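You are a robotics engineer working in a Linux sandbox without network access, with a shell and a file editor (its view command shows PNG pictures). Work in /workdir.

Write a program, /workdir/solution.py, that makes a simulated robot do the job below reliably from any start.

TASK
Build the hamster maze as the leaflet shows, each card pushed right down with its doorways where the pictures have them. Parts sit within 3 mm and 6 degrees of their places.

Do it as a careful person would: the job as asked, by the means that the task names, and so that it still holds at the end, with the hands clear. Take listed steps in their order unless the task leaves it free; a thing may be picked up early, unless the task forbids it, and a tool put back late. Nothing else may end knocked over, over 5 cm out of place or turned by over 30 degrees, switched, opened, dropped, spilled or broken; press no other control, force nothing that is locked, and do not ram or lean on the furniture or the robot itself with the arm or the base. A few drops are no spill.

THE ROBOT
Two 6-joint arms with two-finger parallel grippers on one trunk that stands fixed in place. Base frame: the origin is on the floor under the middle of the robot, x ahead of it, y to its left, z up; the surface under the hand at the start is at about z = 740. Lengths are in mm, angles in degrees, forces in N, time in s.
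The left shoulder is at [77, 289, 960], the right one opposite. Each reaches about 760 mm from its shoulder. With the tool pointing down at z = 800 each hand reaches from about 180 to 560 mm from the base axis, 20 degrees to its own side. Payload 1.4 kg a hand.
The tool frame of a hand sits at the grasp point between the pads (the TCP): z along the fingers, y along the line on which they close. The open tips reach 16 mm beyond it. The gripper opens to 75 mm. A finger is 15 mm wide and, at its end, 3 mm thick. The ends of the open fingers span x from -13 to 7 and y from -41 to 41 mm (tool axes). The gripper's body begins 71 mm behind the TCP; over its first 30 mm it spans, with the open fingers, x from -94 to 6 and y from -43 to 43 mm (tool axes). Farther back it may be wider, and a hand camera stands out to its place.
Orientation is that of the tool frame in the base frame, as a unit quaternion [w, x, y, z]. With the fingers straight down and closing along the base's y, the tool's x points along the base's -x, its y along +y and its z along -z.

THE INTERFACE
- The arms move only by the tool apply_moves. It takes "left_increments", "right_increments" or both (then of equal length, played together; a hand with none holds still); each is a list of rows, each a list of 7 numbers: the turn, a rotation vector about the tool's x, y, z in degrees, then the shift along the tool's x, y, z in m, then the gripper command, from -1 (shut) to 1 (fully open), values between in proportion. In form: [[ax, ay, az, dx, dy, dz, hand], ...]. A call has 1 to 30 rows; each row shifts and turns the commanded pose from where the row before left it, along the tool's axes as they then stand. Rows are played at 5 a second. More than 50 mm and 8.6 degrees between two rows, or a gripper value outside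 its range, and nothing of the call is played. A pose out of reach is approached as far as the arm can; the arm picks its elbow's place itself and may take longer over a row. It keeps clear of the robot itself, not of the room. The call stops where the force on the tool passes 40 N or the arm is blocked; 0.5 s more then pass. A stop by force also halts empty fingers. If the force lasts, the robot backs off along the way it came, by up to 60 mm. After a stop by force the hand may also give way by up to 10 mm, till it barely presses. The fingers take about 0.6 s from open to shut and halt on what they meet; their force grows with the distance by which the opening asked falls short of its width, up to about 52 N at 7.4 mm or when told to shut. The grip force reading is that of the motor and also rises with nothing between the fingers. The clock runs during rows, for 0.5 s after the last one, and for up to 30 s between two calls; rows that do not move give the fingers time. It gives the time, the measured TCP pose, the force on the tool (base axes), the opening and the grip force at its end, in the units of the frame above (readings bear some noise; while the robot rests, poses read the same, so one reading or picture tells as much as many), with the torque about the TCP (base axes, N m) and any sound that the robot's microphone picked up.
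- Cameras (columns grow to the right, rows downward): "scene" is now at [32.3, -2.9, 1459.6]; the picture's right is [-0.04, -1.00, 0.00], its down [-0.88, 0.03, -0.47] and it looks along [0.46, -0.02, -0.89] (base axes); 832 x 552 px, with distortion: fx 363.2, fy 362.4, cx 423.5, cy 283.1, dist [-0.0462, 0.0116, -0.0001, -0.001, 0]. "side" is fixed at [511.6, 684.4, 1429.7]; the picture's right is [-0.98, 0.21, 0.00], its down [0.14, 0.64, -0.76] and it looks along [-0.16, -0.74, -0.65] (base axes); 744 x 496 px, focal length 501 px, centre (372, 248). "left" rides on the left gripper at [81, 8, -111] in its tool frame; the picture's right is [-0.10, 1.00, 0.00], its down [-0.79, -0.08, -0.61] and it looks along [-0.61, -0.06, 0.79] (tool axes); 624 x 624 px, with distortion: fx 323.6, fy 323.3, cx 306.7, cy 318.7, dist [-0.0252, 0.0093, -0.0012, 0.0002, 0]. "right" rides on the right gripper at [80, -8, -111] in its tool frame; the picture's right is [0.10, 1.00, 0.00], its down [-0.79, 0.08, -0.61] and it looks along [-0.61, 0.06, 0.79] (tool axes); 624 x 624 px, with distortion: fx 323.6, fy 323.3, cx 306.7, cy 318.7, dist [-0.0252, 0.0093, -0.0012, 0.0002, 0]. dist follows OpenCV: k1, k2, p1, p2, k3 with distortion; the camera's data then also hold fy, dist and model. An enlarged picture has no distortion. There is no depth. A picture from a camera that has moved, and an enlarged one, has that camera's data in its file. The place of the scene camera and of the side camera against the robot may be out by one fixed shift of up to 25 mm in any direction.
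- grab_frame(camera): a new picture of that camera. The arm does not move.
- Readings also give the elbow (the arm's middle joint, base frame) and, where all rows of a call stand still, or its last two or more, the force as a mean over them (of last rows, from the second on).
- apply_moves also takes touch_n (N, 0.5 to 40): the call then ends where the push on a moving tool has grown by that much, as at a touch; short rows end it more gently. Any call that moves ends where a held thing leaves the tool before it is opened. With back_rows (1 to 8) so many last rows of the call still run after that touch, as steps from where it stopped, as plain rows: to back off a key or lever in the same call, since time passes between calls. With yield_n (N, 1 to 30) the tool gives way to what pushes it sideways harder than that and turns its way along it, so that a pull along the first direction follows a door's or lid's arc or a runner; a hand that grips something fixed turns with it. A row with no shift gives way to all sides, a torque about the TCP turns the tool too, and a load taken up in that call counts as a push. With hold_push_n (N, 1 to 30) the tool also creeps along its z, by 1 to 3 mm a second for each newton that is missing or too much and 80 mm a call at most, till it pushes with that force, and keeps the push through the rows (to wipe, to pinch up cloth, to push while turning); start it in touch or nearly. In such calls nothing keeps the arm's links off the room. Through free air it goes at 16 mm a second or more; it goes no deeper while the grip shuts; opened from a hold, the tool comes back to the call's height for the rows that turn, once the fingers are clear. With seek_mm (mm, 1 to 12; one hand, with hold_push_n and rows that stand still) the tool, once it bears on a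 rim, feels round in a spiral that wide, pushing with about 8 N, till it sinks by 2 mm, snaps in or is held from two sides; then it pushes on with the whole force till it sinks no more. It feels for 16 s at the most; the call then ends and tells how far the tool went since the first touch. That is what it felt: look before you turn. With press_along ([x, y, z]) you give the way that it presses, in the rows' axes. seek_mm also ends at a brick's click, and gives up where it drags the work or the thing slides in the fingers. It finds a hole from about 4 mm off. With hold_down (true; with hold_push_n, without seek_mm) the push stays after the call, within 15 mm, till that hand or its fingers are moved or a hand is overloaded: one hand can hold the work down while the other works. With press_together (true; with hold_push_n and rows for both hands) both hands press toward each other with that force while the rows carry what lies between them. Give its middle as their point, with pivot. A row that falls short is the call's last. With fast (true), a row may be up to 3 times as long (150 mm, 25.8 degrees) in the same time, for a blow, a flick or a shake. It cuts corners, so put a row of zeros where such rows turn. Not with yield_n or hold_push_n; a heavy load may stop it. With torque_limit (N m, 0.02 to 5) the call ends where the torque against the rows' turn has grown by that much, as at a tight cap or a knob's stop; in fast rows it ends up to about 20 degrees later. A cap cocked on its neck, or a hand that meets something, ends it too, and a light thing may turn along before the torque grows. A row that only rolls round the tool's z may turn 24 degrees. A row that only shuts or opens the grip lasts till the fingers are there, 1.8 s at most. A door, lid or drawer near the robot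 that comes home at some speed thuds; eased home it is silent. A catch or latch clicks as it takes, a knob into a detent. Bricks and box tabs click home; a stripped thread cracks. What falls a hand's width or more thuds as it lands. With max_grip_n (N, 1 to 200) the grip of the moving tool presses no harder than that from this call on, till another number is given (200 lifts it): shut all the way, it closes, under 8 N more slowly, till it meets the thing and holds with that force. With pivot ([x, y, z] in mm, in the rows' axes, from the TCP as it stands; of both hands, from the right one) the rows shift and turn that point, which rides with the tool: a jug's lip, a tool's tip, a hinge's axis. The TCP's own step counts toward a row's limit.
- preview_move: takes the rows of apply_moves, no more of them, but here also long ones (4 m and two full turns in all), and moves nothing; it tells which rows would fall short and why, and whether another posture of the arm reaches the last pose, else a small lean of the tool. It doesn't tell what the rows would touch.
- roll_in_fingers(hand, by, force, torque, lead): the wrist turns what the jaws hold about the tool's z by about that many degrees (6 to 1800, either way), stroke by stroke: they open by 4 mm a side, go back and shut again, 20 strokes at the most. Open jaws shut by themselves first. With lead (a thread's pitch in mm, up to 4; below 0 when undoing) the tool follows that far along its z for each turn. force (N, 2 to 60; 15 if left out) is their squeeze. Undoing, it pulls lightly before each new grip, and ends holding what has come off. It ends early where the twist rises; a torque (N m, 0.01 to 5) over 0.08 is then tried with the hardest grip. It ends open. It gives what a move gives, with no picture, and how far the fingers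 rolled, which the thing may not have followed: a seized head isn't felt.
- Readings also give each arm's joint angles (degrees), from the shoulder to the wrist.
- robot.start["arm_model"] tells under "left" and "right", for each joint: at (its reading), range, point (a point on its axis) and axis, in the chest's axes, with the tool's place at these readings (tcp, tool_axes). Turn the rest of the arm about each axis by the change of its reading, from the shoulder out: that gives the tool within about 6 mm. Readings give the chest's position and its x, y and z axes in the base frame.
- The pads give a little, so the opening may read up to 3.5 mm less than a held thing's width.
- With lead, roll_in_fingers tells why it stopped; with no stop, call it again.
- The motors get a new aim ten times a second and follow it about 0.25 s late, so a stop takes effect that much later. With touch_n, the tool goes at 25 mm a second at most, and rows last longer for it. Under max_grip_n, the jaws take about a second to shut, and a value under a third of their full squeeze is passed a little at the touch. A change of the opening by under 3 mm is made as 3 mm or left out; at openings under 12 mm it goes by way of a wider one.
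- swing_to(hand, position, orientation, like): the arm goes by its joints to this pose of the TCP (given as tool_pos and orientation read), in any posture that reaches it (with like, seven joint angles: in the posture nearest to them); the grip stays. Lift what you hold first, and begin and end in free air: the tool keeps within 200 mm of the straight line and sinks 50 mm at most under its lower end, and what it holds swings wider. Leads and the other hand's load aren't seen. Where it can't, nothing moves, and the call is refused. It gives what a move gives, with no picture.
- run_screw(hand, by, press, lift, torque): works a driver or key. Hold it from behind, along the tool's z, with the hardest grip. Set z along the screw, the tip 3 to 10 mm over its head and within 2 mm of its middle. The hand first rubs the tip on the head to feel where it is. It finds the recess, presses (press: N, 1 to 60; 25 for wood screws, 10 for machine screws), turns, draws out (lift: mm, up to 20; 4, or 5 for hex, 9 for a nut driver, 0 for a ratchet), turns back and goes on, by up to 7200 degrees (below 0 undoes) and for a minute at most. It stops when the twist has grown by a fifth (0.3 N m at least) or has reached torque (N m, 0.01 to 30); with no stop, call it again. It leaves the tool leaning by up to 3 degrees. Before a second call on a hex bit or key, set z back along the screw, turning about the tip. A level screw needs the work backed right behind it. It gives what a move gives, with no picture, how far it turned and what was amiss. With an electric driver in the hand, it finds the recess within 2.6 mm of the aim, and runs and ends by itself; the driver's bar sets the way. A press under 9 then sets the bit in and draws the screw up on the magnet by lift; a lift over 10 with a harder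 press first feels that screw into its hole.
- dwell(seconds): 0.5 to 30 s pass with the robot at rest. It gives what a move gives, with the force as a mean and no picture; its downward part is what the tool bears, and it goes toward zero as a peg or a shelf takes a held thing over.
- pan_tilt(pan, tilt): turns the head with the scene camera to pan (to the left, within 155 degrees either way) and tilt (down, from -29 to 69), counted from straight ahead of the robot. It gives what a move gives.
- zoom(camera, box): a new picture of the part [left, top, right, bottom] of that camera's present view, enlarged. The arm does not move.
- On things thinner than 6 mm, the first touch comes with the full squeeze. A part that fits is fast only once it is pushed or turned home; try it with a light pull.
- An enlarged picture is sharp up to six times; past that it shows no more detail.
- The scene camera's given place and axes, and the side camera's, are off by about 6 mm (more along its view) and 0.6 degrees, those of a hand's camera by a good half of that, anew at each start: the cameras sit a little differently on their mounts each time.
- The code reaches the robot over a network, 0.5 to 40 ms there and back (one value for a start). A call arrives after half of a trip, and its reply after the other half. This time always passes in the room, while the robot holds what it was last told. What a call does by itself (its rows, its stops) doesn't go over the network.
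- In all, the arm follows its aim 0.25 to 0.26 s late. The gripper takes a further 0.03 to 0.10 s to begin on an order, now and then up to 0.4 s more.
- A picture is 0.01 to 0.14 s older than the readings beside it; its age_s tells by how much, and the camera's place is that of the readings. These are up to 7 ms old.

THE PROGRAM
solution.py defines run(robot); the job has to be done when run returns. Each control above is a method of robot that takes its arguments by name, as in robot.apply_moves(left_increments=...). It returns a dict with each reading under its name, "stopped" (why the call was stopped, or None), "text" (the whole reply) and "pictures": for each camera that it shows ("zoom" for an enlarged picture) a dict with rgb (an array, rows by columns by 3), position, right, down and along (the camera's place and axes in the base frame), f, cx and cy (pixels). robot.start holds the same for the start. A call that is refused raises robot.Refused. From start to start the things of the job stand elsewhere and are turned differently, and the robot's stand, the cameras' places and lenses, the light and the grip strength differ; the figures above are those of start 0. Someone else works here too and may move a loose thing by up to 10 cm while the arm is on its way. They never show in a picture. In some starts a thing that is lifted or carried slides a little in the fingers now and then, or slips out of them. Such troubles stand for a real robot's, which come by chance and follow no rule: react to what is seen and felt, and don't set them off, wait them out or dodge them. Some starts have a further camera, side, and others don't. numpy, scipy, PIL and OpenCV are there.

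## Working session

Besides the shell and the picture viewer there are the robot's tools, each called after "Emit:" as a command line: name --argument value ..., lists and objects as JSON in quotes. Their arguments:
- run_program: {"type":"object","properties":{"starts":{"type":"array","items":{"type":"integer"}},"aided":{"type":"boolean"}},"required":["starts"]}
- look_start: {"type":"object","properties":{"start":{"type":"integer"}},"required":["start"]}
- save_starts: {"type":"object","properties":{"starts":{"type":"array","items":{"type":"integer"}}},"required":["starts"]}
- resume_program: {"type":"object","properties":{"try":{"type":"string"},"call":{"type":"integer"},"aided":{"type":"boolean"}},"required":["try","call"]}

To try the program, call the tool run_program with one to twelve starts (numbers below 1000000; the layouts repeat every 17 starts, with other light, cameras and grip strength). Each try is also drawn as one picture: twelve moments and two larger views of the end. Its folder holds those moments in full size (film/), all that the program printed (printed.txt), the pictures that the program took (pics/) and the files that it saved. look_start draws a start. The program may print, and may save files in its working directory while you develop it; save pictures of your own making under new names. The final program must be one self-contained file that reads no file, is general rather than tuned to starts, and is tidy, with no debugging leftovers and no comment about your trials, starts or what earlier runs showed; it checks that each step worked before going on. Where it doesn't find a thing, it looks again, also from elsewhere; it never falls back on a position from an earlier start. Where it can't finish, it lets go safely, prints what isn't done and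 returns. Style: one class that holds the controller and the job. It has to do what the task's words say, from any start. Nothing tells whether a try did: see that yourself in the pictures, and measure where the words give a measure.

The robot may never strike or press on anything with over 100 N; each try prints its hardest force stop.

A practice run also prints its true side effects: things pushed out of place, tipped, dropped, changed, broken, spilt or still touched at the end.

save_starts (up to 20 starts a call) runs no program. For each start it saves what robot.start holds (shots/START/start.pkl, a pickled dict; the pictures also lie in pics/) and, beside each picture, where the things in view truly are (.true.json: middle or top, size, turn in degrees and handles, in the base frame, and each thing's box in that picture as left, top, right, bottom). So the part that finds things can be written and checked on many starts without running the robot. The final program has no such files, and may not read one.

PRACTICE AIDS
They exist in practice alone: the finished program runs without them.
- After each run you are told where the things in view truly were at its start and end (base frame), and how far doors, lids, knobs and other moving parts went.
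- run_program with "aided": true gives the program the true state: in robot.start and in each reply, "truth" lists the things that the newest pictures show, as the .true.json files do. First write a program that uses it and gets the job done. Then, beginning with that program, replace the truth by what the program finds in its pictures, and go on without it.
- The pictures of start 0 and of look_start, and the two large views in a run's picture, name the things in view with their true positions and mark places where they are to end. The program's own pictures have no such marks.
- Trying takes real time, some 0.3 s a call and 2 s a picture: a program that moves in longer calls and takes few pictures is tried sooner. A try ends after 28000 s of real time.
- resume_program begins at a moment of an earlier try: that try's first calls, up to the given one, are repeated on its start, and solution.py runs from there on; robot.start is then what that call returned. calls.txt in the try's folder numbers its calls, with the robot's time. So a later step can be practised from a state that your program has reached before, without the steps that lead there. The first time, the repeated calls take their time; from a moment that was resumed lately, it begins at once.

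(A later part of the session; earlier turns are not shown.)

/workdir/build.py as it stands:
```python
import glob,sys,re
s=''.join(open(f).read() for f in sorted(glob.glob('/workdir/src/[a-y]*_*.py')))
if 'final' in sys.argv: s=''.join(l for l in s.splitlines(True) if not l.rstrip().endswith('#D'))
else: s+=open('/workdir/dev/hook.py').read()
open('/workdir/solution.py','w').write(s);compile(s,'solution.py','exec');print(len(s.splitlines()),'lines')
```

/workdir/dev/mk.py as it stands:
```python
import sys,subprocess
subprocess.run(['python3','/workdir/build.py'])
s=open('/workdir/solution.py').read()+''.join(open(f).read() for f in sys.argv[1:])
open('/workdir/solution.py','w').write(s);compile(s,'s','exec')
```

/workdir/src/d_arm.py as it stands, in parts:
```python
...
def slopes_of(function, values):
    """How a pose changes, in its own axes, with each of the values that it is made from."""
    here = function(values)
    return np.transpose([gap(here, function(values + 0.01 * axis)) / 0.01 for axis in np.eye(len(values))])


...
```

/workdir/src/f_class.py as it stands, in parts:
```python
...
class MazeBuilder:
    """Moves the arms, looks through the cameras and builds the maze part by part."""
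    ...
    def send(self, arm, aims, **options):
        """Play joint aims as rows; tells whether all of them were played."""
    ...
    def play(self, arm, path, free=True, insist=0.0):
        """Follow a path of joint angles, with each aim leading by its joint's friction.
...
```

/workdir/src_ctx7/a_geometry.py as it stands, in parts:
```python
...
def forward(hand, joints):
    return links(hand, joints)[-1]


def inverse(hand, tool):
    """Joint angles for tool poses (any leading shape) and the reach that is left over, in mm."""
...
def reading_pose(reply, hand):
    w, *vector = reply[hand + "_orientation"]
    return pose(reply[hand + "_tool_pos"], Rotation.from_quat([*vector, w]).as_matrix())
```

Emit:
run_program --starts '[2,9]'

```text
start 2: the program ran to its end; ended at 413 s after 168 calls; force stops 0; side effects: none; picture: runs/023_start2/film.png
truly, at the start (base frame, mm): striped hurdle middle [315.0, 241.0, 762.0], turned 17.0 degrees; striped hurdle middle [541.0, 393.0, 766.0], turned -129.0 degrees; purple treat cup middle [481.0, 395.0, 768.0], turned 69.0 degrees; blue maze card middle [488.0, 200.0, 785.0], turned 0.0 degrees; yellow maze card middle [488.0, 262.0, 785.0], turned 0.0 degrees; pink maze card middle [508.0, -222.0, 785.0], turned 0.0 degrees; white maze card middle [508.0, -274.0, 785.0], turned 0.0 degrees; orange maze card middle [508.0, -170.0, 785.0], turned 0.0 degrees; green start gate middle [548.0, -335.0, 795.0], turned -90.0 degrees; red goal gate middle [473.0, -335.0, 795.0], turned -90.0 degrees; black maze flag middle [573.0, 337.0, 814.0], turned -90.0 degrees; maze base middle [473.0, 10.0, 788.0], turned -90.0 degrees; hamster maze kit board middle [473.0, 10.0, 758.0], turned -90.0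 degrees
truly, at the end (base frame, mm): striped hurdle middle [315.0, 241.0, 762.0], turned 17.0 degrees; striped hurdle middle [541.0, 393.0, 766.0], turned -129.0 degrees; purple treat cup middle [481.0, 395.0, 768.0], turned 69.0 degrees; blue maze card middle [488.0, 200.0, 785.0], turned 0.0 degrees; yellow maze card middle [488.0, 262.0, 785.0], turned 0.0 degrees; pink maze card middle [508.0, -222.0, 785.0], turned 0.0 degrees; white maze card middle [508.0, -274.0, 785.0], turned 0.0 degrees; orange maze card middle [508.0, -170.0, 785.0], turned 0.0 degrees; green start gate middle [548.0, -335.0, 795.0], turned -90.0 degrees; red goal gate middle [473.0, -335.0, 795.0], turned -90.0 degrees; black maze flag middle [573.0, 337.0, 814.0], turned -90.0 degrees; maze base middle [473.0, 10.0, 788.0], turned -90.0 degrees; hamster maze kit board middle [473.0, 10.0, 758.0], turned -90.0 degrees; hamster maze leaflet middle [759.0, 111.0, 873.0], turned -87.0 degrees
real 270 cpu 5 {'apply_moves': 233, 'dwell': 31}

start 9: the program ran to its end; ended at 415 s after 167 calls; force stops 0; side effects: none; picture: runs/023_start9/film.png
truly, at the start (base frame, mm): striped hurdle middle [461.0, 237.0, 766.0], turned 175.0 degrees; striped hurdle middle [646.0, 127.0, 766.0], turned 180.0 degrees; purple treat cup middle [495.0, 374.0, 751.0], turned 180.0 degrees; blue maze card middle [538.0, 150.0, 785.0], turned 0.0 degrees; yellow maze card middle [538.0, 212.0, 785.0], turned 0.0 degrees; pink maze card middle [558.0, -272.0, 785.0], turned 0.0 degrees; white maze card middle [558.0, -324.0, 785.0], turned 0.0 degrees; orange maze card middle [558.0, -220.0, 785.0], turned 0.0 degrees; green start gate middle [598.0, -385.0, 795.0],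 turned -90.0 degrees; red goal gate middle [523.0, -385.0, 795.0], turned -90.0 degrees; black maze flag middle [623.0, 287.0, 814.0], turned -90.0 degrees
truly, at the end (base frame, mm): striped hurdle middle [461.0, 237.0, 766.0], turned 175.0 degrees; striped hurdle middle [646.0, 127.0, 766.0], turned 180.0 degrees; purple treat cup middle [495.0, 374.0, 751.0], turned 180.0 degrees; blue maze card middle [538.0, 150.0, 785.0], turned 0.0 degrees; yellow maze card middle [538.0, 212.0, 785.0], turned 0.0 degrees; pink maze card middle [558.0, -272.0, 785.0], turned 0.0 degrees; white maze card middle [558.0, -324.0, 785.0], turned 0.0 degrees; orange maze card middle [558.0, -220.0, 785.0], turned 0.0 degrees; green start gate middle [598.0, -385.0, 795.0], turned -90.0 degrees; red goal gate middle [523.0, -385.0, 795.0], turned -90.0 degrees; black maze flag middle [623.0, 287.0, 814.0], turned -90.0 degrees; maze base middle [523.0, -40.0, 788.0], turned -90.0 degrees; hamster maze kit board middle [523.0, -40.0, 758.0], turned -90.0 degrees; hamster maze leaflet middle [814.0, -53.0, 873.0], turned -91.0 degrees
real 272 cpu 5 {'apply_moves': 235, 'dwell': 32}
```

```bash
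cd /workdir; for s in 2 9; do ./L $s | awk '$2=="settle"{printf "%s ",$3;next}{$1="";print}' | cut -c1-175; done
```

```text
 CASE [28.39 47.8 47.47 40.53 74.87 -15.65] 22.16
4.74 0.27  RES [0.08 -0.11 0.08 -0.11] 5.26 dwell [0.34 0.62 0.34 0.62] after [0.55 0.68 0.55 0.68] -5.03
4.46  RES [1.53 2.65 1.53 2.65] 14.91 dwell [0.03 0.05 0.03 0.05] after [1.26 2.17 1.26 2.17] -4.32
4.48 1.02  RES [-0.27 -0.08 -0.27 -0.08] 2.23 dwell [0.52 0.06 0.52 0.06] after [0.07 -0.34 0.07 -0.34] 0.3
1.71 1.99 1.06 1.33 1.43 1.18  RES [-0.13 -0.41 -0.13 -0.41] 2.17 dwell [0.05 0.09 0.05 0.09] after [-1.14 -2.29 -1.14 -2.29] -2.78
0.54  RES [-0.01 -0.1 -0.01 -0.1] 3.45 dwell [0.05 0.09 0.05 0.09] after [-0.1 -0.27 -0.1 -0.27] -4.29
3.01 2.42 4.06 2.16 2.5 5.12  RES [-0.73 -1.35 -0.73 -1.35] 1.5 dwell [-0.28 -0.51 -0.28 -0.51] after [-1.6 -2.95 -1.6 -2.95] -5.92
1.48 0.24  RES [-0.08 -0.09 -0.08 -0.09] 4.84 dwell [-0.2 -0.36 -0.2 -0.36] after [-0.35 -0.58 -0.35 -0.58] -2.74
 [[-0.42 -2.06 -1.15 -1.19 -1.12 -0.81]
 1.77 0.26 1.6 1.15 1.16]]
 CASE [30.36 35.06 69.77 61.1 68.56 -57.13] 53.43
2.72 5.74 2.02 5.13 2.4 3.98  RES [-1.49 -2.67 -1.49 -3.05] 2.85 dwell [-0.04 -0.01 -0.03 -0.23] after [-1.74 -3.1 -1.74 -3.61] -7.94
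2.06 2.53 1.37 1.32 1.32 3.07  RES [-0.32 -0.35 -0.31 -1.18] 4.79 dwell [0.22 0.37 0.22 0.37] after [-0.14 -0.04 -0.12 -0.87] -0.64
2.54 3.56 1.35 0.67  RES [-0.21 0.03 -0.22 0.58] 4.82 dwell [-0.08 -0.14 -0.08 -0.14] after [-0.54 -0.54 -0.55 0.01] -4.25
0.94  RES [-0.25 -0.62 -0.25 -0.4] 3.53 dwell [0.12 -0.15 0.12 -0.25] after [-0.2 -0.89 -0.2 -0.78] -0.26
2.39 1.89 3.71 4.18 1.83 1.13  RES [0.33 0.48 0.32 0.96] 5.39 dwell [-0.66 -0.55 -0.65 -1.45] after [-0.62 -0.71 -0.62 -0.91] -0.67
1.3  RES [-0.13 1.21 -0.13 0.96] 4.56 dwell [0.46 -0.26 0.46 -0.57] after [0.06 0.5 0.07 -0.06] -1.73
1.42 1.38 1.14  RES [0.38 0.43 0.38 0.77] 5.61 dwell [-0.06 -0.11 -0.06 -0.11] after [0.36 0.38 0.35 0.72] -2.72
 [[-0.42 -1.92 -1.15 -1.5 -1.24 -0.92]
 1.58 0.8 1.52 1.15 1.23]]
 CASE [31.94 54.4 26.6 86.22 80.79 -37.1] 3.22
6.49 9.97 15.14 5.41 6.9 0.49  RES [0.17 0.24 0.17 0.24] 5.19 dwell [0. 0. 0. 0.] after [-1.87 -3.03 -1.87 -3.03] -8.45
13.7 15.58 8.53 7.01 8.85 9.13  RES [-2.12 -3.6 -2.12 -3.6] 0.77 dwell [0.16 0.25 0.16 0.25] after [-4.64 -7.63 -4.64 -7.63] -6.39
13.82 7.9 13.31 6.34 1.83 6.7  RES [-3.12 -5.08 -3.12 -5.08] -1.12 dwell [0.14 0.22 0.14 0.22] after [-4.86 -7.59 -4.86 -7.59] -7.99
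10.85 7.12 10.18 6.23 9.17 2.67  RES [-1. -1.44 -1. -1.44] 1.08 dwell [0.4 0.64 0.4 0.64] after [-3.99 -6.25 -3.99 -6.25] -9.4
4.42 4.19 12.3 4.03 2.67 6.56  RES [0.29 0.25 0.29 0.25] 12.58 dwell [0.53 0.84 0.53 0.84] after [-0.8 -1.48 -0.8 -1.48] -4.75
18.8 19.87 18.39 14.5 14.22 14.75  RES [-5.04 -8.33 -5.04 -8.33] -7.75 dwell [-0.21 -0.35 -0.21 -0.35] after [-7.69 -12.64 -7.69 -12.64] -12.13
15.59 12.15 16.74 11.2 4.13 8.26  RES [-5.23 -8.16 -5.23 -8.16] -6.51 dwell [0.15 0.23 0.15 0.23] after [-3.82 -5.91 -3.82 -5.91] -5.42
 [[-0.42 -1.49 -0.54 -1.5 -1.24 -0.91]
 2.01 0.33 1.51 1.2 1.22]]
 CASE [28.39 47.8 47.47 40.53 74.87 -15.65] 22.16
5.15 2.07 1.41 0.32  RES [-0.18 0.06 -0.18 0.06] 5.16 dwell [0.16 0.3 0.16 0.3] after [-0.14 0.05 -0.14 0.05] 3.09
4.53 8.72 1.48 1.48 2.14 1.89  RES [1.29 -0.19 1.29 -0.19] 4.42 dwell [-0.16 -0. -0.16 -0.] after [0.79 -0.82 0.79 -0.82] 0.74
2.63 2.7 6.04 9.23 1.25 0.82  RES [-0.23 -0.3 -0.23 -0.3] 3.68 dwell [-0.11 -0.2 -0.11 -0.2] after [-0.65 -1.07 -0.65 -1.07] -5.76
2.97 3.5  RES [2.33 4.29 2.33 4.29] 14.16 dwell [-0.21 0.65 -0.21 0.65] after [1.59 4.06 1.59 4.06] -11.75
3.21 1.14 1.5 0.88  RES [-0.26 0.44 -0.26 0.44] 6.16 dwell [-0.22 -0.41 -0.22 -0.41] after [-0.56 -0.12 -0.56 -0.12] -3.98
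3.43 1.62 5.63 3.42 6.79 4.17  RES [1.23 2.76 1.23 2.76] 7.89 dwell [-0. -0. -0. -0.] after [0.36 1.16 0.36 1.16] -11.3
4.79 2.76 3.18 0.61  RES [0.08 -0.14 0.08 -0.14] 4.46 dwell [-0.11 -0.2 -0.11 -0.2] after [0.18 0.06 0.18 0.06] 0.24
 [[-0.4 -2.45 -0.64 -1.32 -0.98 -0.79]
 1.68 0.67 1.42 1.15 0.72]]
 CASE [30.36 35.06 69.77 61.1 68.56 -57.13] 53.43
3.41 4.56 2.64 3.95 2.58 1.63  RES [-1.39 -1.93 -1.39 -2.02] 5.37 dwell [-0.3 -0.56 -0.3 -0.49] after [-1.91 -2.86 -1.91 -2.88] -0.87
3.34 1.2 0.97  RES [0.2 0.49 0.19 0.55] 3.15 dwell [-0.18 -0.31 -0.18 -0.31] after [-0.15 -0.09 -0.15 -0.03] -4.17
3.03 1.17 0.91  RES [0.08 -0.32 0.08 -0.33] 2.7 dwell [0.14 0.04 0.14 0.02] after [0.25 -0.31 0.26 -0.36] -3.0
2.0 0.95  RES [-0.17 -0.76 -0.17 -0.68] 5.51 dwell [0.06 0.09 0.06 0.09] after [-0.08 -0.68 -0.08 -0.61] -2.19
0.92 0.46  RES [0.04 0.26 0.04 0.02] 3.9 dwell [0. -0.34 -0. 0.19] after [-0.19 -0.34 -0.19 -0.27] -5.3
4.24 0.87  RES [-0.33 -0.01 -0.33 0.19] 5.71 dwell [0.2 -0.09 0.2 -0.22] after [-0.44 -0.63 -0.44 -0.56] -5.88
2.91 2.74 2.61 2.07 1.07  RES [0.37 -0.32 0.37 -0.39] 3.46 dwell [-0.17 -0.28 -0.17 -0.28] after [0.29 -0.38 0.29 -0.56] -3.7
 [[-0.4 -2.09 -0.64 -0.6 -1.19 -0.84]
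 1.49 0.54 0.93 1.15 0.76]]
 CASE [31.94 54.4 26.6 86.22 80.79 -37.1] 3.22
31.9 13.05 12.81 7.07  RES [2.04 2.16 2.04 2.16] 14.59 dwell [0.26 0.79 0.26 0.79] after [2.94 3.93 2.94 3.93] -4.19
8.97 5.27 2.07 3.3 4.43  RES [4.88 7.93 4.88 7.93] 16.28 dwell [0.36 0.57 0.36 0.57] after [3.61 6.01 3.61 6.01] -1.74
17.48 20.82 5.12  RES [3.07 5.18 3.07 5.18] 17.09 dwell [0.38 0.6 0.38 0.6] after [10.11 16.35 10.11 16.35] -3.81
24.91 21.36 19.57 5.75 2.46 8.73  RES [-2.28 -3.68 -2.28 -3.68] -2.09 dwell [-0.08 -0.13 -0.08 -0.13] after [1.04 1.62 1.04 1.62] 8.77
23.76 5.22 6.03 0.88  RES [-0.15 -0.21 -0.15 -0.21] 7.13 dwell [0.03 0.05 0.03 0.05] after [-1.88 -2.97 -1.88 -2.97] -5.81
27.94 21.62 9.96 13.04 13.37 10.41  RES [6.63 10.83 6.63 10.83] 13.04 dwell [-0.06 -0.09 -0.06 -0.09] after [10.84 17.69 10.84 17.69] -22.13
16.8  RES [7.97 12.33 7.97 12.33] 14.95 dwell [-0.43 -0.68 -0.43 -0.68] after [16.26 25.48 16.26 25.48] -15.17
 [[-0.4 -3.55 -0.27 -1.14 -1.19 -0.8]
 0.88 2.71 3.28 1.13 0.69]]
```

```bash
cd /workdir; cat > dev/exp3.py <<'E'
def _build(self):
    arm=self.arms[0];out=[]
    for base in (np.array([28.,42,50,45,75,-15]),np.array([20.,5,100,70,95,20])):
        self.play(arm, list(np.linspace(arm.joints, base, 20)[1:]))
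        a0=base.copy();r,_=self.send(arm,[a0]*5)
        for j in (1,2,3):
            for amp in list(np.arange(.5,4.1,.35))+list(np.arange(3.5,-4.1,-.5))+list(np.arange(-3.5,2.6,1))+[0]:
                a=a0.copy();a[j]+=amp
                r,_=self.send(arm,list(np.linspace(arm.aim,a,3)[1:])+[a])
                out.append(dict(j=j,a0=a0,a=a,r={k:v for k,v in r.items() if k!='pictures'}))
    pickle.dump(out,open('exp.pkl','wb'))
MazeBuilder.build=_build
E
python3 dev/mk.py dev/exp3.py
```

```text
1788 lines
```

Emit:
run_program --starts '[2]'

```text
start 2: the program ran to its end; ended at 256 s after 214 calls; force stops 0; side effects: none; picture: runs/024_start2/film.png
truly, at the start (base frame, mm): striped hurdle middle [315.0, 241.0, 762.0], turned 17.0 degrees; striped hurdle middle [541.0, 393.0, 766.0], turned -129.0 degrees; purple treat cup middle [481.0, 395.0, 768.0], turned 69.0 degrees; blue maze card middle [488.0, 200.0, 785.0], turned 0.0 degrees; yellow maze card middle [488.0, 262.0, 785.0], turned 0.0 degrees; pink maze card middle [508.0, -222.0, 785.0], turned 0.0 degrees; white maze card middle [508.0, -274.0, 785.0], turned 0.0 degrees; orange maze card middle [508.0, -170.0, 785.0], turned 0.0 degrees; green start gate middle [548.0, -335.0, 795.0], turned -90.0 degrees; red goal gate middle [473.0, -335.0, 795.0], turned -90.0 degrees; black maze flag middle [573.0, 337.0, 814.0], turned -90.0 degrees; maze base middle [473.0, 10.0, 788.0], turned -90.0 degrees; hamster maze kit board middle [473.0, 10.0, 758.0], turned -90.0 degrees
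truly, at the end (base frame, mm): striped hurdle middle [315.0, 241.0, 762.0], turned 17.0 degrees; striped hurdle middle [541.0, 393.0, 766.0], turned -129.0 degrees; purple treat cup middle [481.0, 395.0, 768.0], turned 69.0 degrees; blue maze card middle [488.0, 200.0, 785.0], turned 0.0 degrees; yellow maze card middle [488.0, 262.0, 785.0], turned 0.0 degrees; pink maze card middle [508.0, -222.0, 785.0], turned 0.0 degrees; white maze card middle [508.0, -274.0, 785.0], turned 0.0 degrees; orange maze card middle [508.0, -170.0, 785.0], turned 0.0 degrees; green start gate middle [548.0, -335.0, 795.0], turned -90.0 degrees; red goal gate middle [473.0, -335.0, 795.0], turned -90.0 degrees; black maze flag middle [573.0, 337.0, 814.0], turned -90.0 degrees; maze base middle [473.0, 10.0, 788.0], turned -90.0 degrees; hamster maze kit board middle [473.0, 10.0, 758.0], turned -90.0 degrees
real 171 cpu 4 {'apply_moves': 168}
```

```bash
cd /workdir; cat > dev/t45.py <<'E'
exec(open('/workdir/dev/lib.py').read())
E=pickle.load(open('/workdir/runs/024_start2/exp.pkl','rb'))
print({k:v for k,v in E[3]['r'].items() if 'right' not in k and k!='text'})
try:
    import matplotlib;matplotlib.use('Agg');import matplotlib.pyplot as plt
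except Exception as e: print(e);plt=None
im=np.full((900,1500,3),255,np.uint8)
for b in range(2):
  for j in (1,2,3):
    S=[e for e in E if e['j']==j and (e['a0'][2]>70)==b]
    Q=np.array([inverse('left',reading_pose(e['r'],'left'))[0]-e['a0'] for e in S]);A=np.array([e['a']-e['a0'] for e in S])
    J=np.array([np.delete(e['r']['left_joint angles'],2)-e['a0'] for e in S])
    ox,oy=(j-1)*500+10,b*450+225
    for v in range(-4,5): cv2.line(im,(ox,oy-v*50),(ox+480,oy-v*50),(220,220,220) if v else (150,150,150),1)
    def pl(y,c,t): cv2.polylines(im,[np.c_[ox+np.arange(len(y))*14,oy-y*50].astype(np.int32)],False,c,t,16)
    pl(A[:,j],(0,0,0),1)
    for k,c in zip((1,2,3),((0,0,255),(0,160,0),(255,0,0))): pl(Q[:,k],c,1);pl(J[:,k],c,2)
cv2.imwrite('/tmp/a.png',im)
E
python3 dev/t45.py
```

```text
{'stopped': None, 'time_s': 13.3, 'left_tool_pos': [551.7, 2.8, 1002.8], 'left_orientation': [0.345, 0.38, 0.843, -0.161], 'left_force': [-4.7, 1.7, -0.6], 'left_ft_torque': [0.01, 0.0, 0.06], 'left_gripper_width': 75.0, 'left_grip_force': 0.1, 'left_joint angles': [28.0, 41.9, 0.0, 50.5, 44.9, 75.1, -14.7], 'left_elbow': [232.9, 208.1, 1156.9], "left joints allow a turn about the tool's z of": [100.0, -130.0], 'chest position': [0.1, 0.0, 960.0], 'chest axes': [[1.0, 0.0, 0.0], [0.0, 1.0, 0.0], [0.0, 0.0, 1.0]], 'head pan, tilt': [12.7, 54.1]}
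No module named 'matplotlib'
```

View /tmp/a.png

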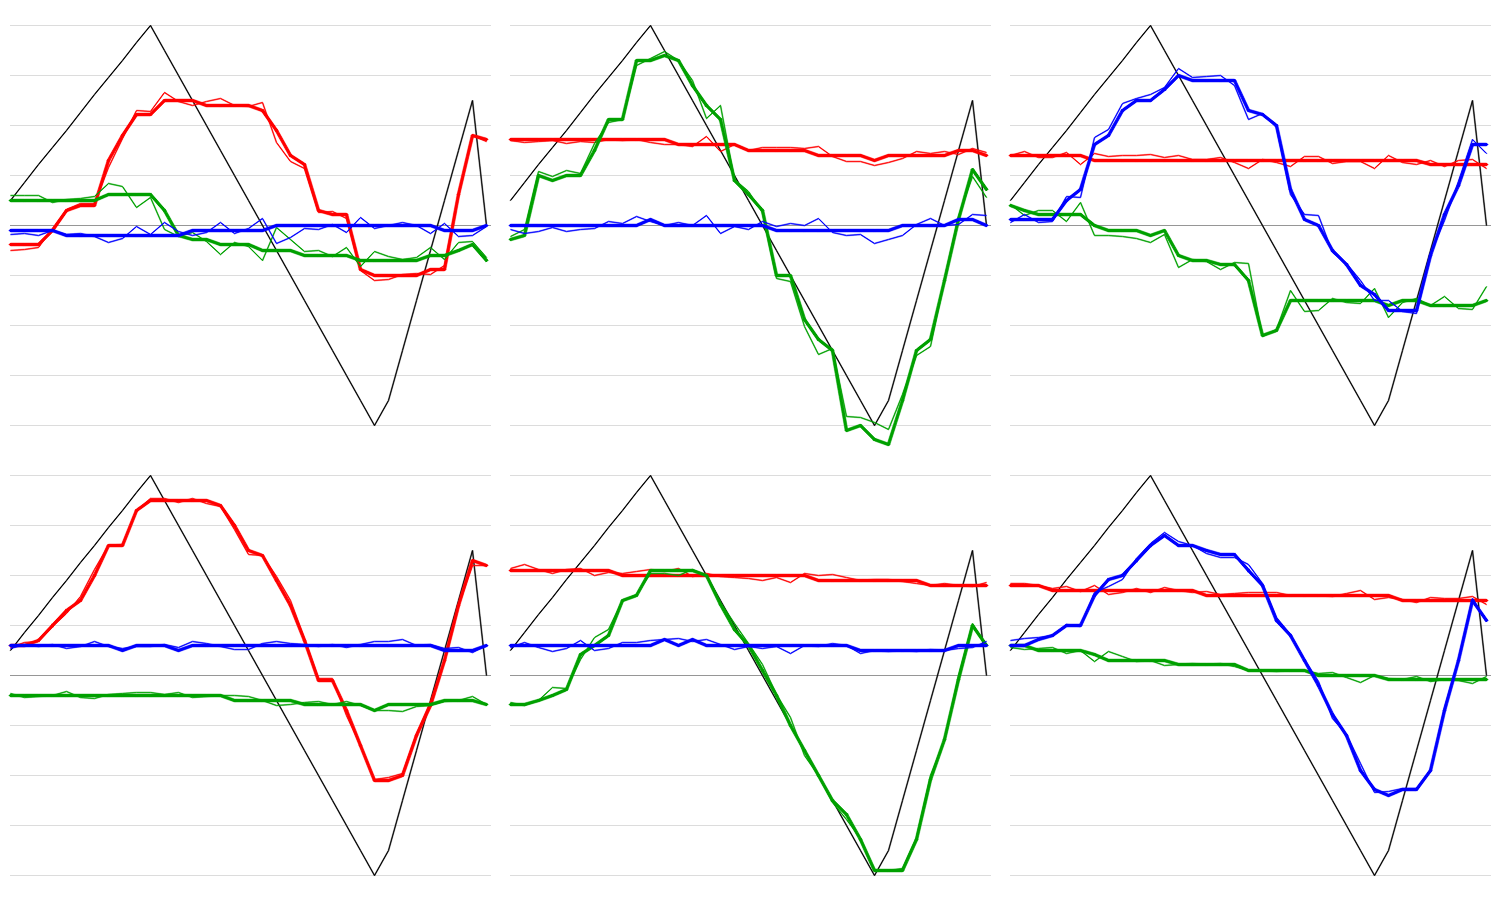

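```bash
cd /workdir; cat > dev/t46.py <<'E'
exec(open('/workdir/dev/lib.py').read())
E=pickle.load(open('/workdir/runs/024_start2/exp.pkl','rb'))
im=np.full((900,1500,3),255,np.uint8)
for b in range(2):
  for j in (1,2,3):
    S=[e for e in E if e['j']==j and (e['a0'][2]>70)==b]
    J=np.array([np.delete(e['r']['left_joint angles'],2) for e in S]);A=np.array([e['a'] for e in S]);Tq=[]
    for e,q in zip(S,J):
        sl=slopes_of(lambda q:forward('left',q),q);R=forward('left',q)[:3,:3]
        Tq.append(-(np.degrees(sl[:3].T/1000)@(R.T@e['r']['left_force'])+sl[3:].T@(R.T@e['r']['left_ft_torque'])))
    Tq=np.array(Tq);L=A-J
    ox,oy=(j-1)*500+10,b*450+225
    for v in range(-4,5): cv2.line(im,(ox,oy-v*50),(ox+480,oy-v*50),(220,220,220) if v else (150,150,150),1)
    def pl(y,c,t): cv2.polylines(im,[np.c_[ox+np.arange(len(y))*14,oy-y*50].astype(np.int32)],False,c,t,16)
    for k,c in zip((1,2,3),((0,0,255),(0,160,0),(255,0,0))): pl(L[:,k],c,2);pl(Tq[:,k]/[1,1.4,1.4,.2][k],c,1)
    p=np.polyfit(L[:,j],Tq[:,j],1);print(b,j,p,np.std(Tq[:,j]-np.polyval(p,L[:,j]))/p[0])
cv2.imwrite('/tmp/a.png',im)
print(E[5]['r']['text'])
E
python3 dev/t46.py
```

```text
0 1 [ 0.02 -0.29] 45.290887354972575
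0 2 [ 2.32 -0.96] 0.5785697764098534
0 3 [-0.25 -0.17] -4.4754395312922
1 1 [ 0.08 -0.02] 2.5380495095591398
1 2 [ 1.39 -0.69] 0.3079799088169537
1 3 [0.21 0.21] 0.8847754056874054
time_s: 15.6
left_tool_pos: [552.3, 3.1, 997.6]
left_orientation: [0.341, 0.38, 0.845, -0.161]
left_force: [-6.8, 3.7, -1.2]
left_ft_torque: [-0.04, 0.02, 0.03]
left_gripper_width: 75.0
left_grip_force: 0.1
left_joint angles: [27.9, 42.4, 0.0, 50.5, 44.8, 75.1, -14.8]
left_elbow: [235.1, 207.1, 1154.8]
right_tool_pos: [286.6, -423.0, 977.9]
right_orientation: [-0.015, 0.009, 1.0, -0.006]
right_force: [0.5, -0.3, -0.4]
right_ft_torque: [0.03, -0.02, -0.02]
right_gripper_width: 75.0
right_grip_force: 0.1
right_joint angles: [-23.8, 6.7, 0.0, 98.3, 76.3, 91.3, -22.9]
right_elbow: [106.1, -321.1, 1222.0]
left joints allow a turn about the tool's z of: [100.0, -130.0]
chest position: [0.1, 0.0, 960.0]
chest axes: [[1.0, 0.0, 0.0], [0.0, 1.0, 0.0], [0.0, 0.0, 1.0]]
head pan, tilt: [12.7, 54.1]
```

View /tmp/a.png

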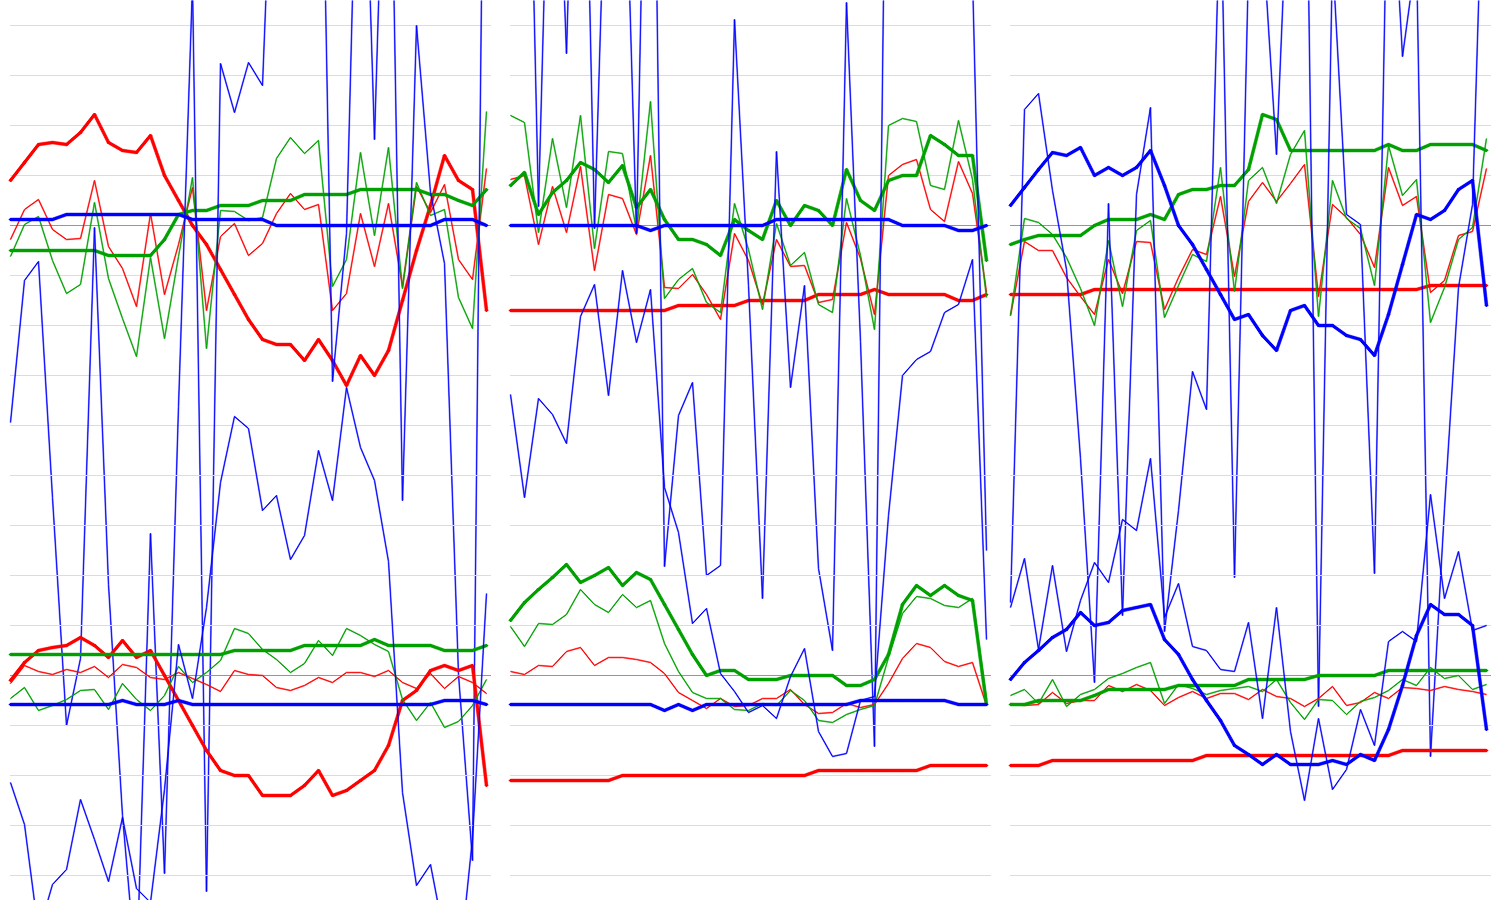

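```bash
cd /workdir; python3 - <<'E'
s=open('dev/exp3.py').read()
s=s.replace("r,_=self.send(arm,list(np.linspace(arm.aim,a,3)[1:])+[a])","T=forward('left',a);qq=Rotation.from_matrix(T[:3,:3]).as_quat();r=self.robot.swing_to(hand='left',position=T[:3,3].tolist(),orientation=[float(qq[3]),*qq[:3].tolist()]);arm.aim=a;arm.joints=a")
open('dev/exp4.py','w').write(s)
E
python3 dev/mk.py dev/exp4.py
```

```text
1788 lines
```

Emit:
run_program --starts '[2]'

```text
start 2: the program ran to its end; ended at 172 s after 214 calls; force stops 0; side effects: none; picture: runs/025_start2/film.png
truly, at the start (base frame, mm): striped hurdle middle [315.0, 241.0, 762.0], turned 17.0 degrees; striped hurdle middle [541.0, 393.0, 766.0], turned -129.0 degrees; purple treat cup middle [481.0, 395.0, 768.0], turned 69.0 degrees; blue maze card middle [488.0, 200.0, 785.0], turned 0.0 degrees; yellow maze card middle [488.0, 262.0, 785.0], turned 0.0 degrees; pink maze card middle [508.0, -222.0, 785.0], turned 0.0 degrees; white maze card middle [508.0, -274.0, 785.0], turned 0.0 degrees; orange maze card middle [508.0, -170.0, 785.0], turned 0.0 degrees; green start gate middle [548.0, -335.0, 795.0], turned -90.0 degrees; red goal gate middle [473.0, -335.0, 795.0], turned -90.0 degrees; black maze flag middle [573.0, 337.0, 814.0], turned -90.0 degrees; maze base middle [473.0, 10.0, 788.0], turned -90.0 degrees; hamster maze kit board middle [473.0, 10.0, 758.0], turned -90.0 degrees
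truly, at the end (base frame, mm): striped hurdle middle [315.0, 241.0, 762.0], turned 17.0 degrees; striped hurdle middle [541.0, 393.0, 766.0], turned -129.0 degrees; purple treat cup middle [481.0, 395.0, 768.0], turned 69.0 degrees; blue maze card middle [488.0, 200.0, 785.0], turned 0.0 degrees; yellow maze card middle [488.0, 262.0, 785.0], turned 0.0 degrees; pink maze card middle [508.0, -222.0, 785.0], turned 0.0 degrees; white maze card middle [508.0, -274.0, 785.0], turned 0.0 degrees; orange maze card middle [508.0, -170.0, 785.0], turned 0.0 degrees; green start gate middle [548.0, -335.0, 795.0], turned -90.0 degrees; red goal gate middle [473.0, -335.0, 795.0], turned -90.0 degrees; black maze flag middle [573.0, 337.0, 814.0], turned -90.0 degrees; maze base middle [473.0, 10.0, 788.0], turned -90.0 degrees; hamster maze kit board middle [473.0, 10.0, 758.0], turned -90.0 degrees
real 117 cpu 3 {'apply_moves': 10, 'swing_to': 105}
```

```bash
cd /workdir; sed -i 's/024_start2/025_start2/' dev/t45.py; python3 dev/t45.py; python3 -c "
import pickle
E=pickle.load(open('/workdir/runs/025_start2/exp.pkl','rb'));print([e['r']['time_s'] for e in E[:12]]);print(E[3]['r']['text'][:300])"
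```

```text
{'stopped': None, 'time_s': 11.7, 'left_tool_pos': [551.4, 2.8, 1006.2], 'left_orientation': [0.346, 0.382, 0.841, -0.163], 'left_force': [-1.2, -0.2, 1.4], 'left_ft_torque': [0.03, 0.07, -0.03], 'left_gripper_width': 75.0, 'left_grip_force': 0.1, 'left_joint angles': [27.9, 41.8, 0.0, 50.0, 45.2, 74.9, -14.9], 'left_elbow': [233.1, 208.0, 1157.1], 'chest position': [0.1, 0.0, 960.0], 'chest axes': [[1.0, 0.0, 0.0], [0.0, 1.0, 0.0], [0.0, 0.0, 1.0]], 'head pan, tilt': [12.7, 54.1]}
No module named 'matplotlib'
[9.4, 10.2, 10.9, 11.7, 12.4, 13.1, 13.9, 14.6, 15.3, 16.1, 16.8, 17.6]
time_s: 11.7
left_tool_pos: [551.4, 2.8, 1006.2]
left_orientation: [0.346, 0.382, 0.841, -0.163]
left_force: [-1.2, -0.2, 1.4]
left_ft_torque: [0.03, 0.07, -0.03]
left_gripper_width: 75.0
left_grip_force: 0.1
left_joint angles: [27.9, 41.8, 0.0, 50.0, 45.2, 74.9, -14.9]
left_elbow: [233.1, 208.0, 11
```

View /tmp/a.png

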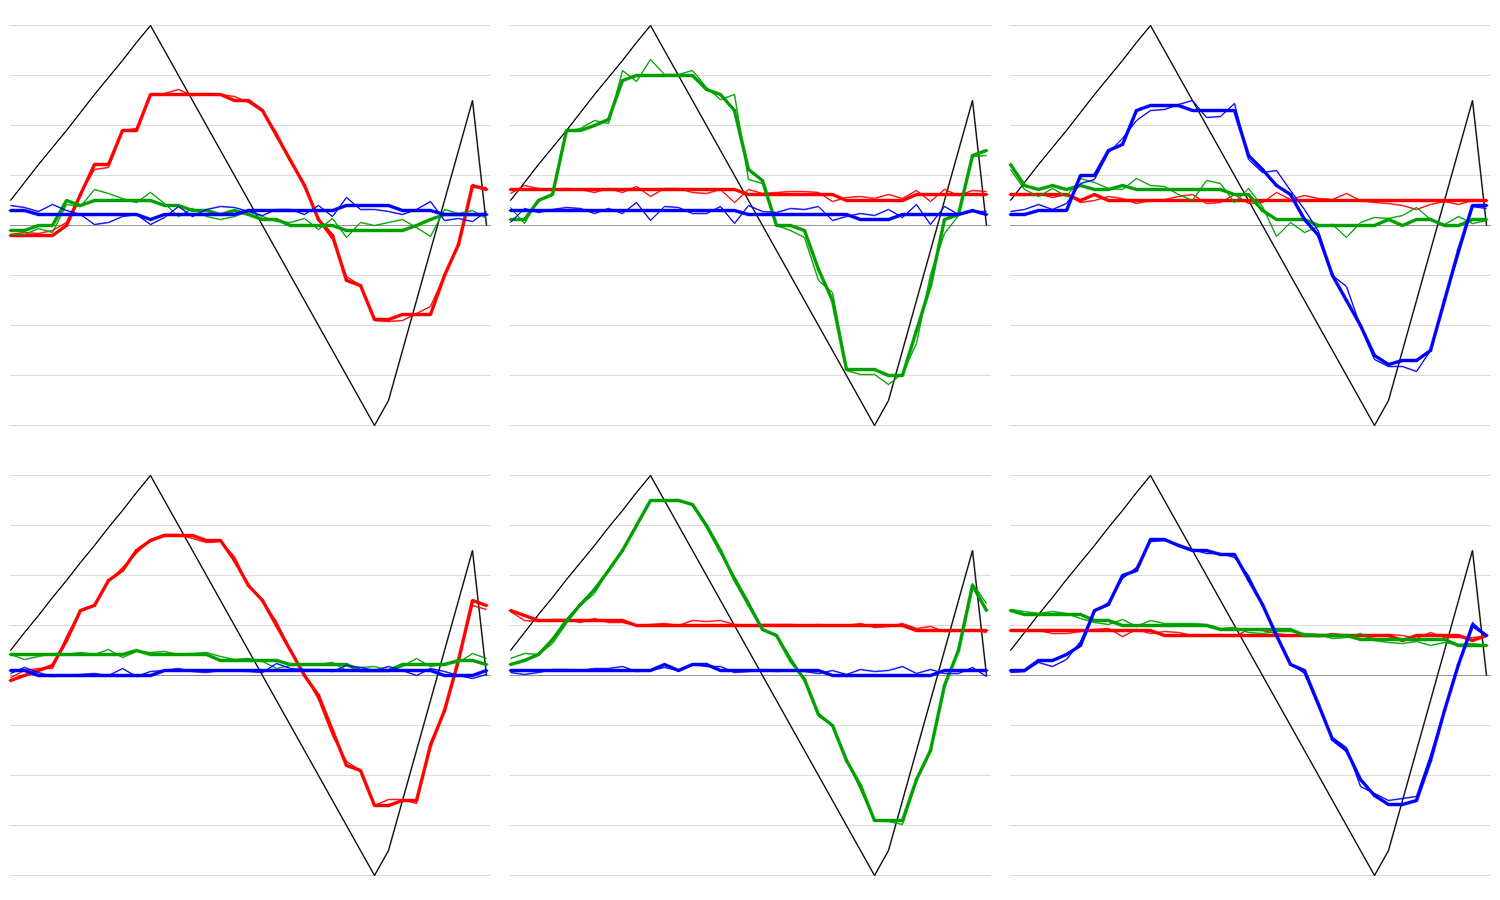

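```bash
cd /workdir; sed -i "s/orientation=\[float(qq\[3\]),\*qq\[:3\].tolist()\])/orientation=[float(qq[3]),*qq[:3].tolist()],like=np.insert(a,2,0).tolist())/" dev/exp4.py; grep -c like dev/exp4.py; python3 dev/mk.py dev/exp4.py
```

```text
1
1788 lines
```

Emit:
run_program --starts '[2]'

```text
start 2: the program ran to its end; ended at 172 s after 214 calls; force stops 0; side effects: none; picture: runs/026_start2/film.png
truly, at the start (base frame, mm): striped hurdle middle [315.0, 241.0, 762.0], turned 17.0 degrees; striped hurdle middle [541.0, 393.0, 766.0], turned -129.0 degrees; purple treat cup middle [481.0, 395.0, 768.0], turned 69.0 degrees; blue maze card middle [488.0, 200.0, 785.0], turned 0.0 degrees; yellow maze card middle [488.0, 262.0, 785.0], turned 0.0 degrees; pink maze card middle [508.0, -222.0, 785.0], turned 0.0 degrees; white maze card middle [508.0, -274.0, 785.0], turned 0.0 degrees; orange maze card middle [508.0, -170.0, 785.0], turned 0.0 degrees; green start gate middle [548.0, -335.0, 795.0], turned -90.0 degrees; red goal gate middle [473.0, -335.0, 795.0], turned -90.0 degrees; black maze flag middle [573.0, 337.0, 814.0], turned -90.0 degrees; maze base middle [473.0, 10.0, 788.0], turned -90.0 degrees; hamster maze kit board middle [473.0, 10.0, 758.0], turned -90.0 degrees
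truly, at the end (base frame, mm): striped hurdle middle [315.0, 241.0, 762.0], turned 17.0 degrees; striped hurdle middle [541.0, 393.0, 766.0], turned -129.0 degrees; purple treat cup middle [481.0, 395.0, 768.0], turned 69.0 degrees; blue maze card middle [488.0, 200.0, 785.0], turned 0.0 degrees; yellow maze card middle [488.0, 262.0, 785.0], turned 0.0 degrees; pink maze card middle [508.0, -222.0, 785.0], turned 0.0 degrees; white maze card middle [508.0, -274.0, 785.0], turned 0.0 degrees; orange maze card middle [508.0, -170.0, 785.0], turned 0.0 degrees; green start gate middle [548.0, -335.0, 795.0], turned -90.0 degrees; red goal gate middle [473.0, -335.0, 795.0], turned -90.0 degrees; black maze flag middle [573.0, 337.0, 814.0], turned -90.0 degrees; maze base middle [473.0, 10.0, 788.0], turned -90.0 degrees; hamster maze kit board middle [473.0, 10.0, 758.0], turned -90.0 degrees
real 118 cpu 3 {'apply_moves': 9, 'swing_to': 106}
```

```bash
cd /workdir; sed -i 's/025_start2/026_start2/' dev/t45.py; python3 dev/t45.py >/dev/null; python3 -c "
import pickle
E=pickle.load(open('/workdir/runs/026_start2/exp.pkl','rb'));print([e['r']['time_s'] for e in E[:12]])"
```

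```text
[9.2, 10.0, 10.7, 11.4, 12.2, 12.9, 13.7, 14.4, 15.2, 15.9, 16.6, 17.4]
```

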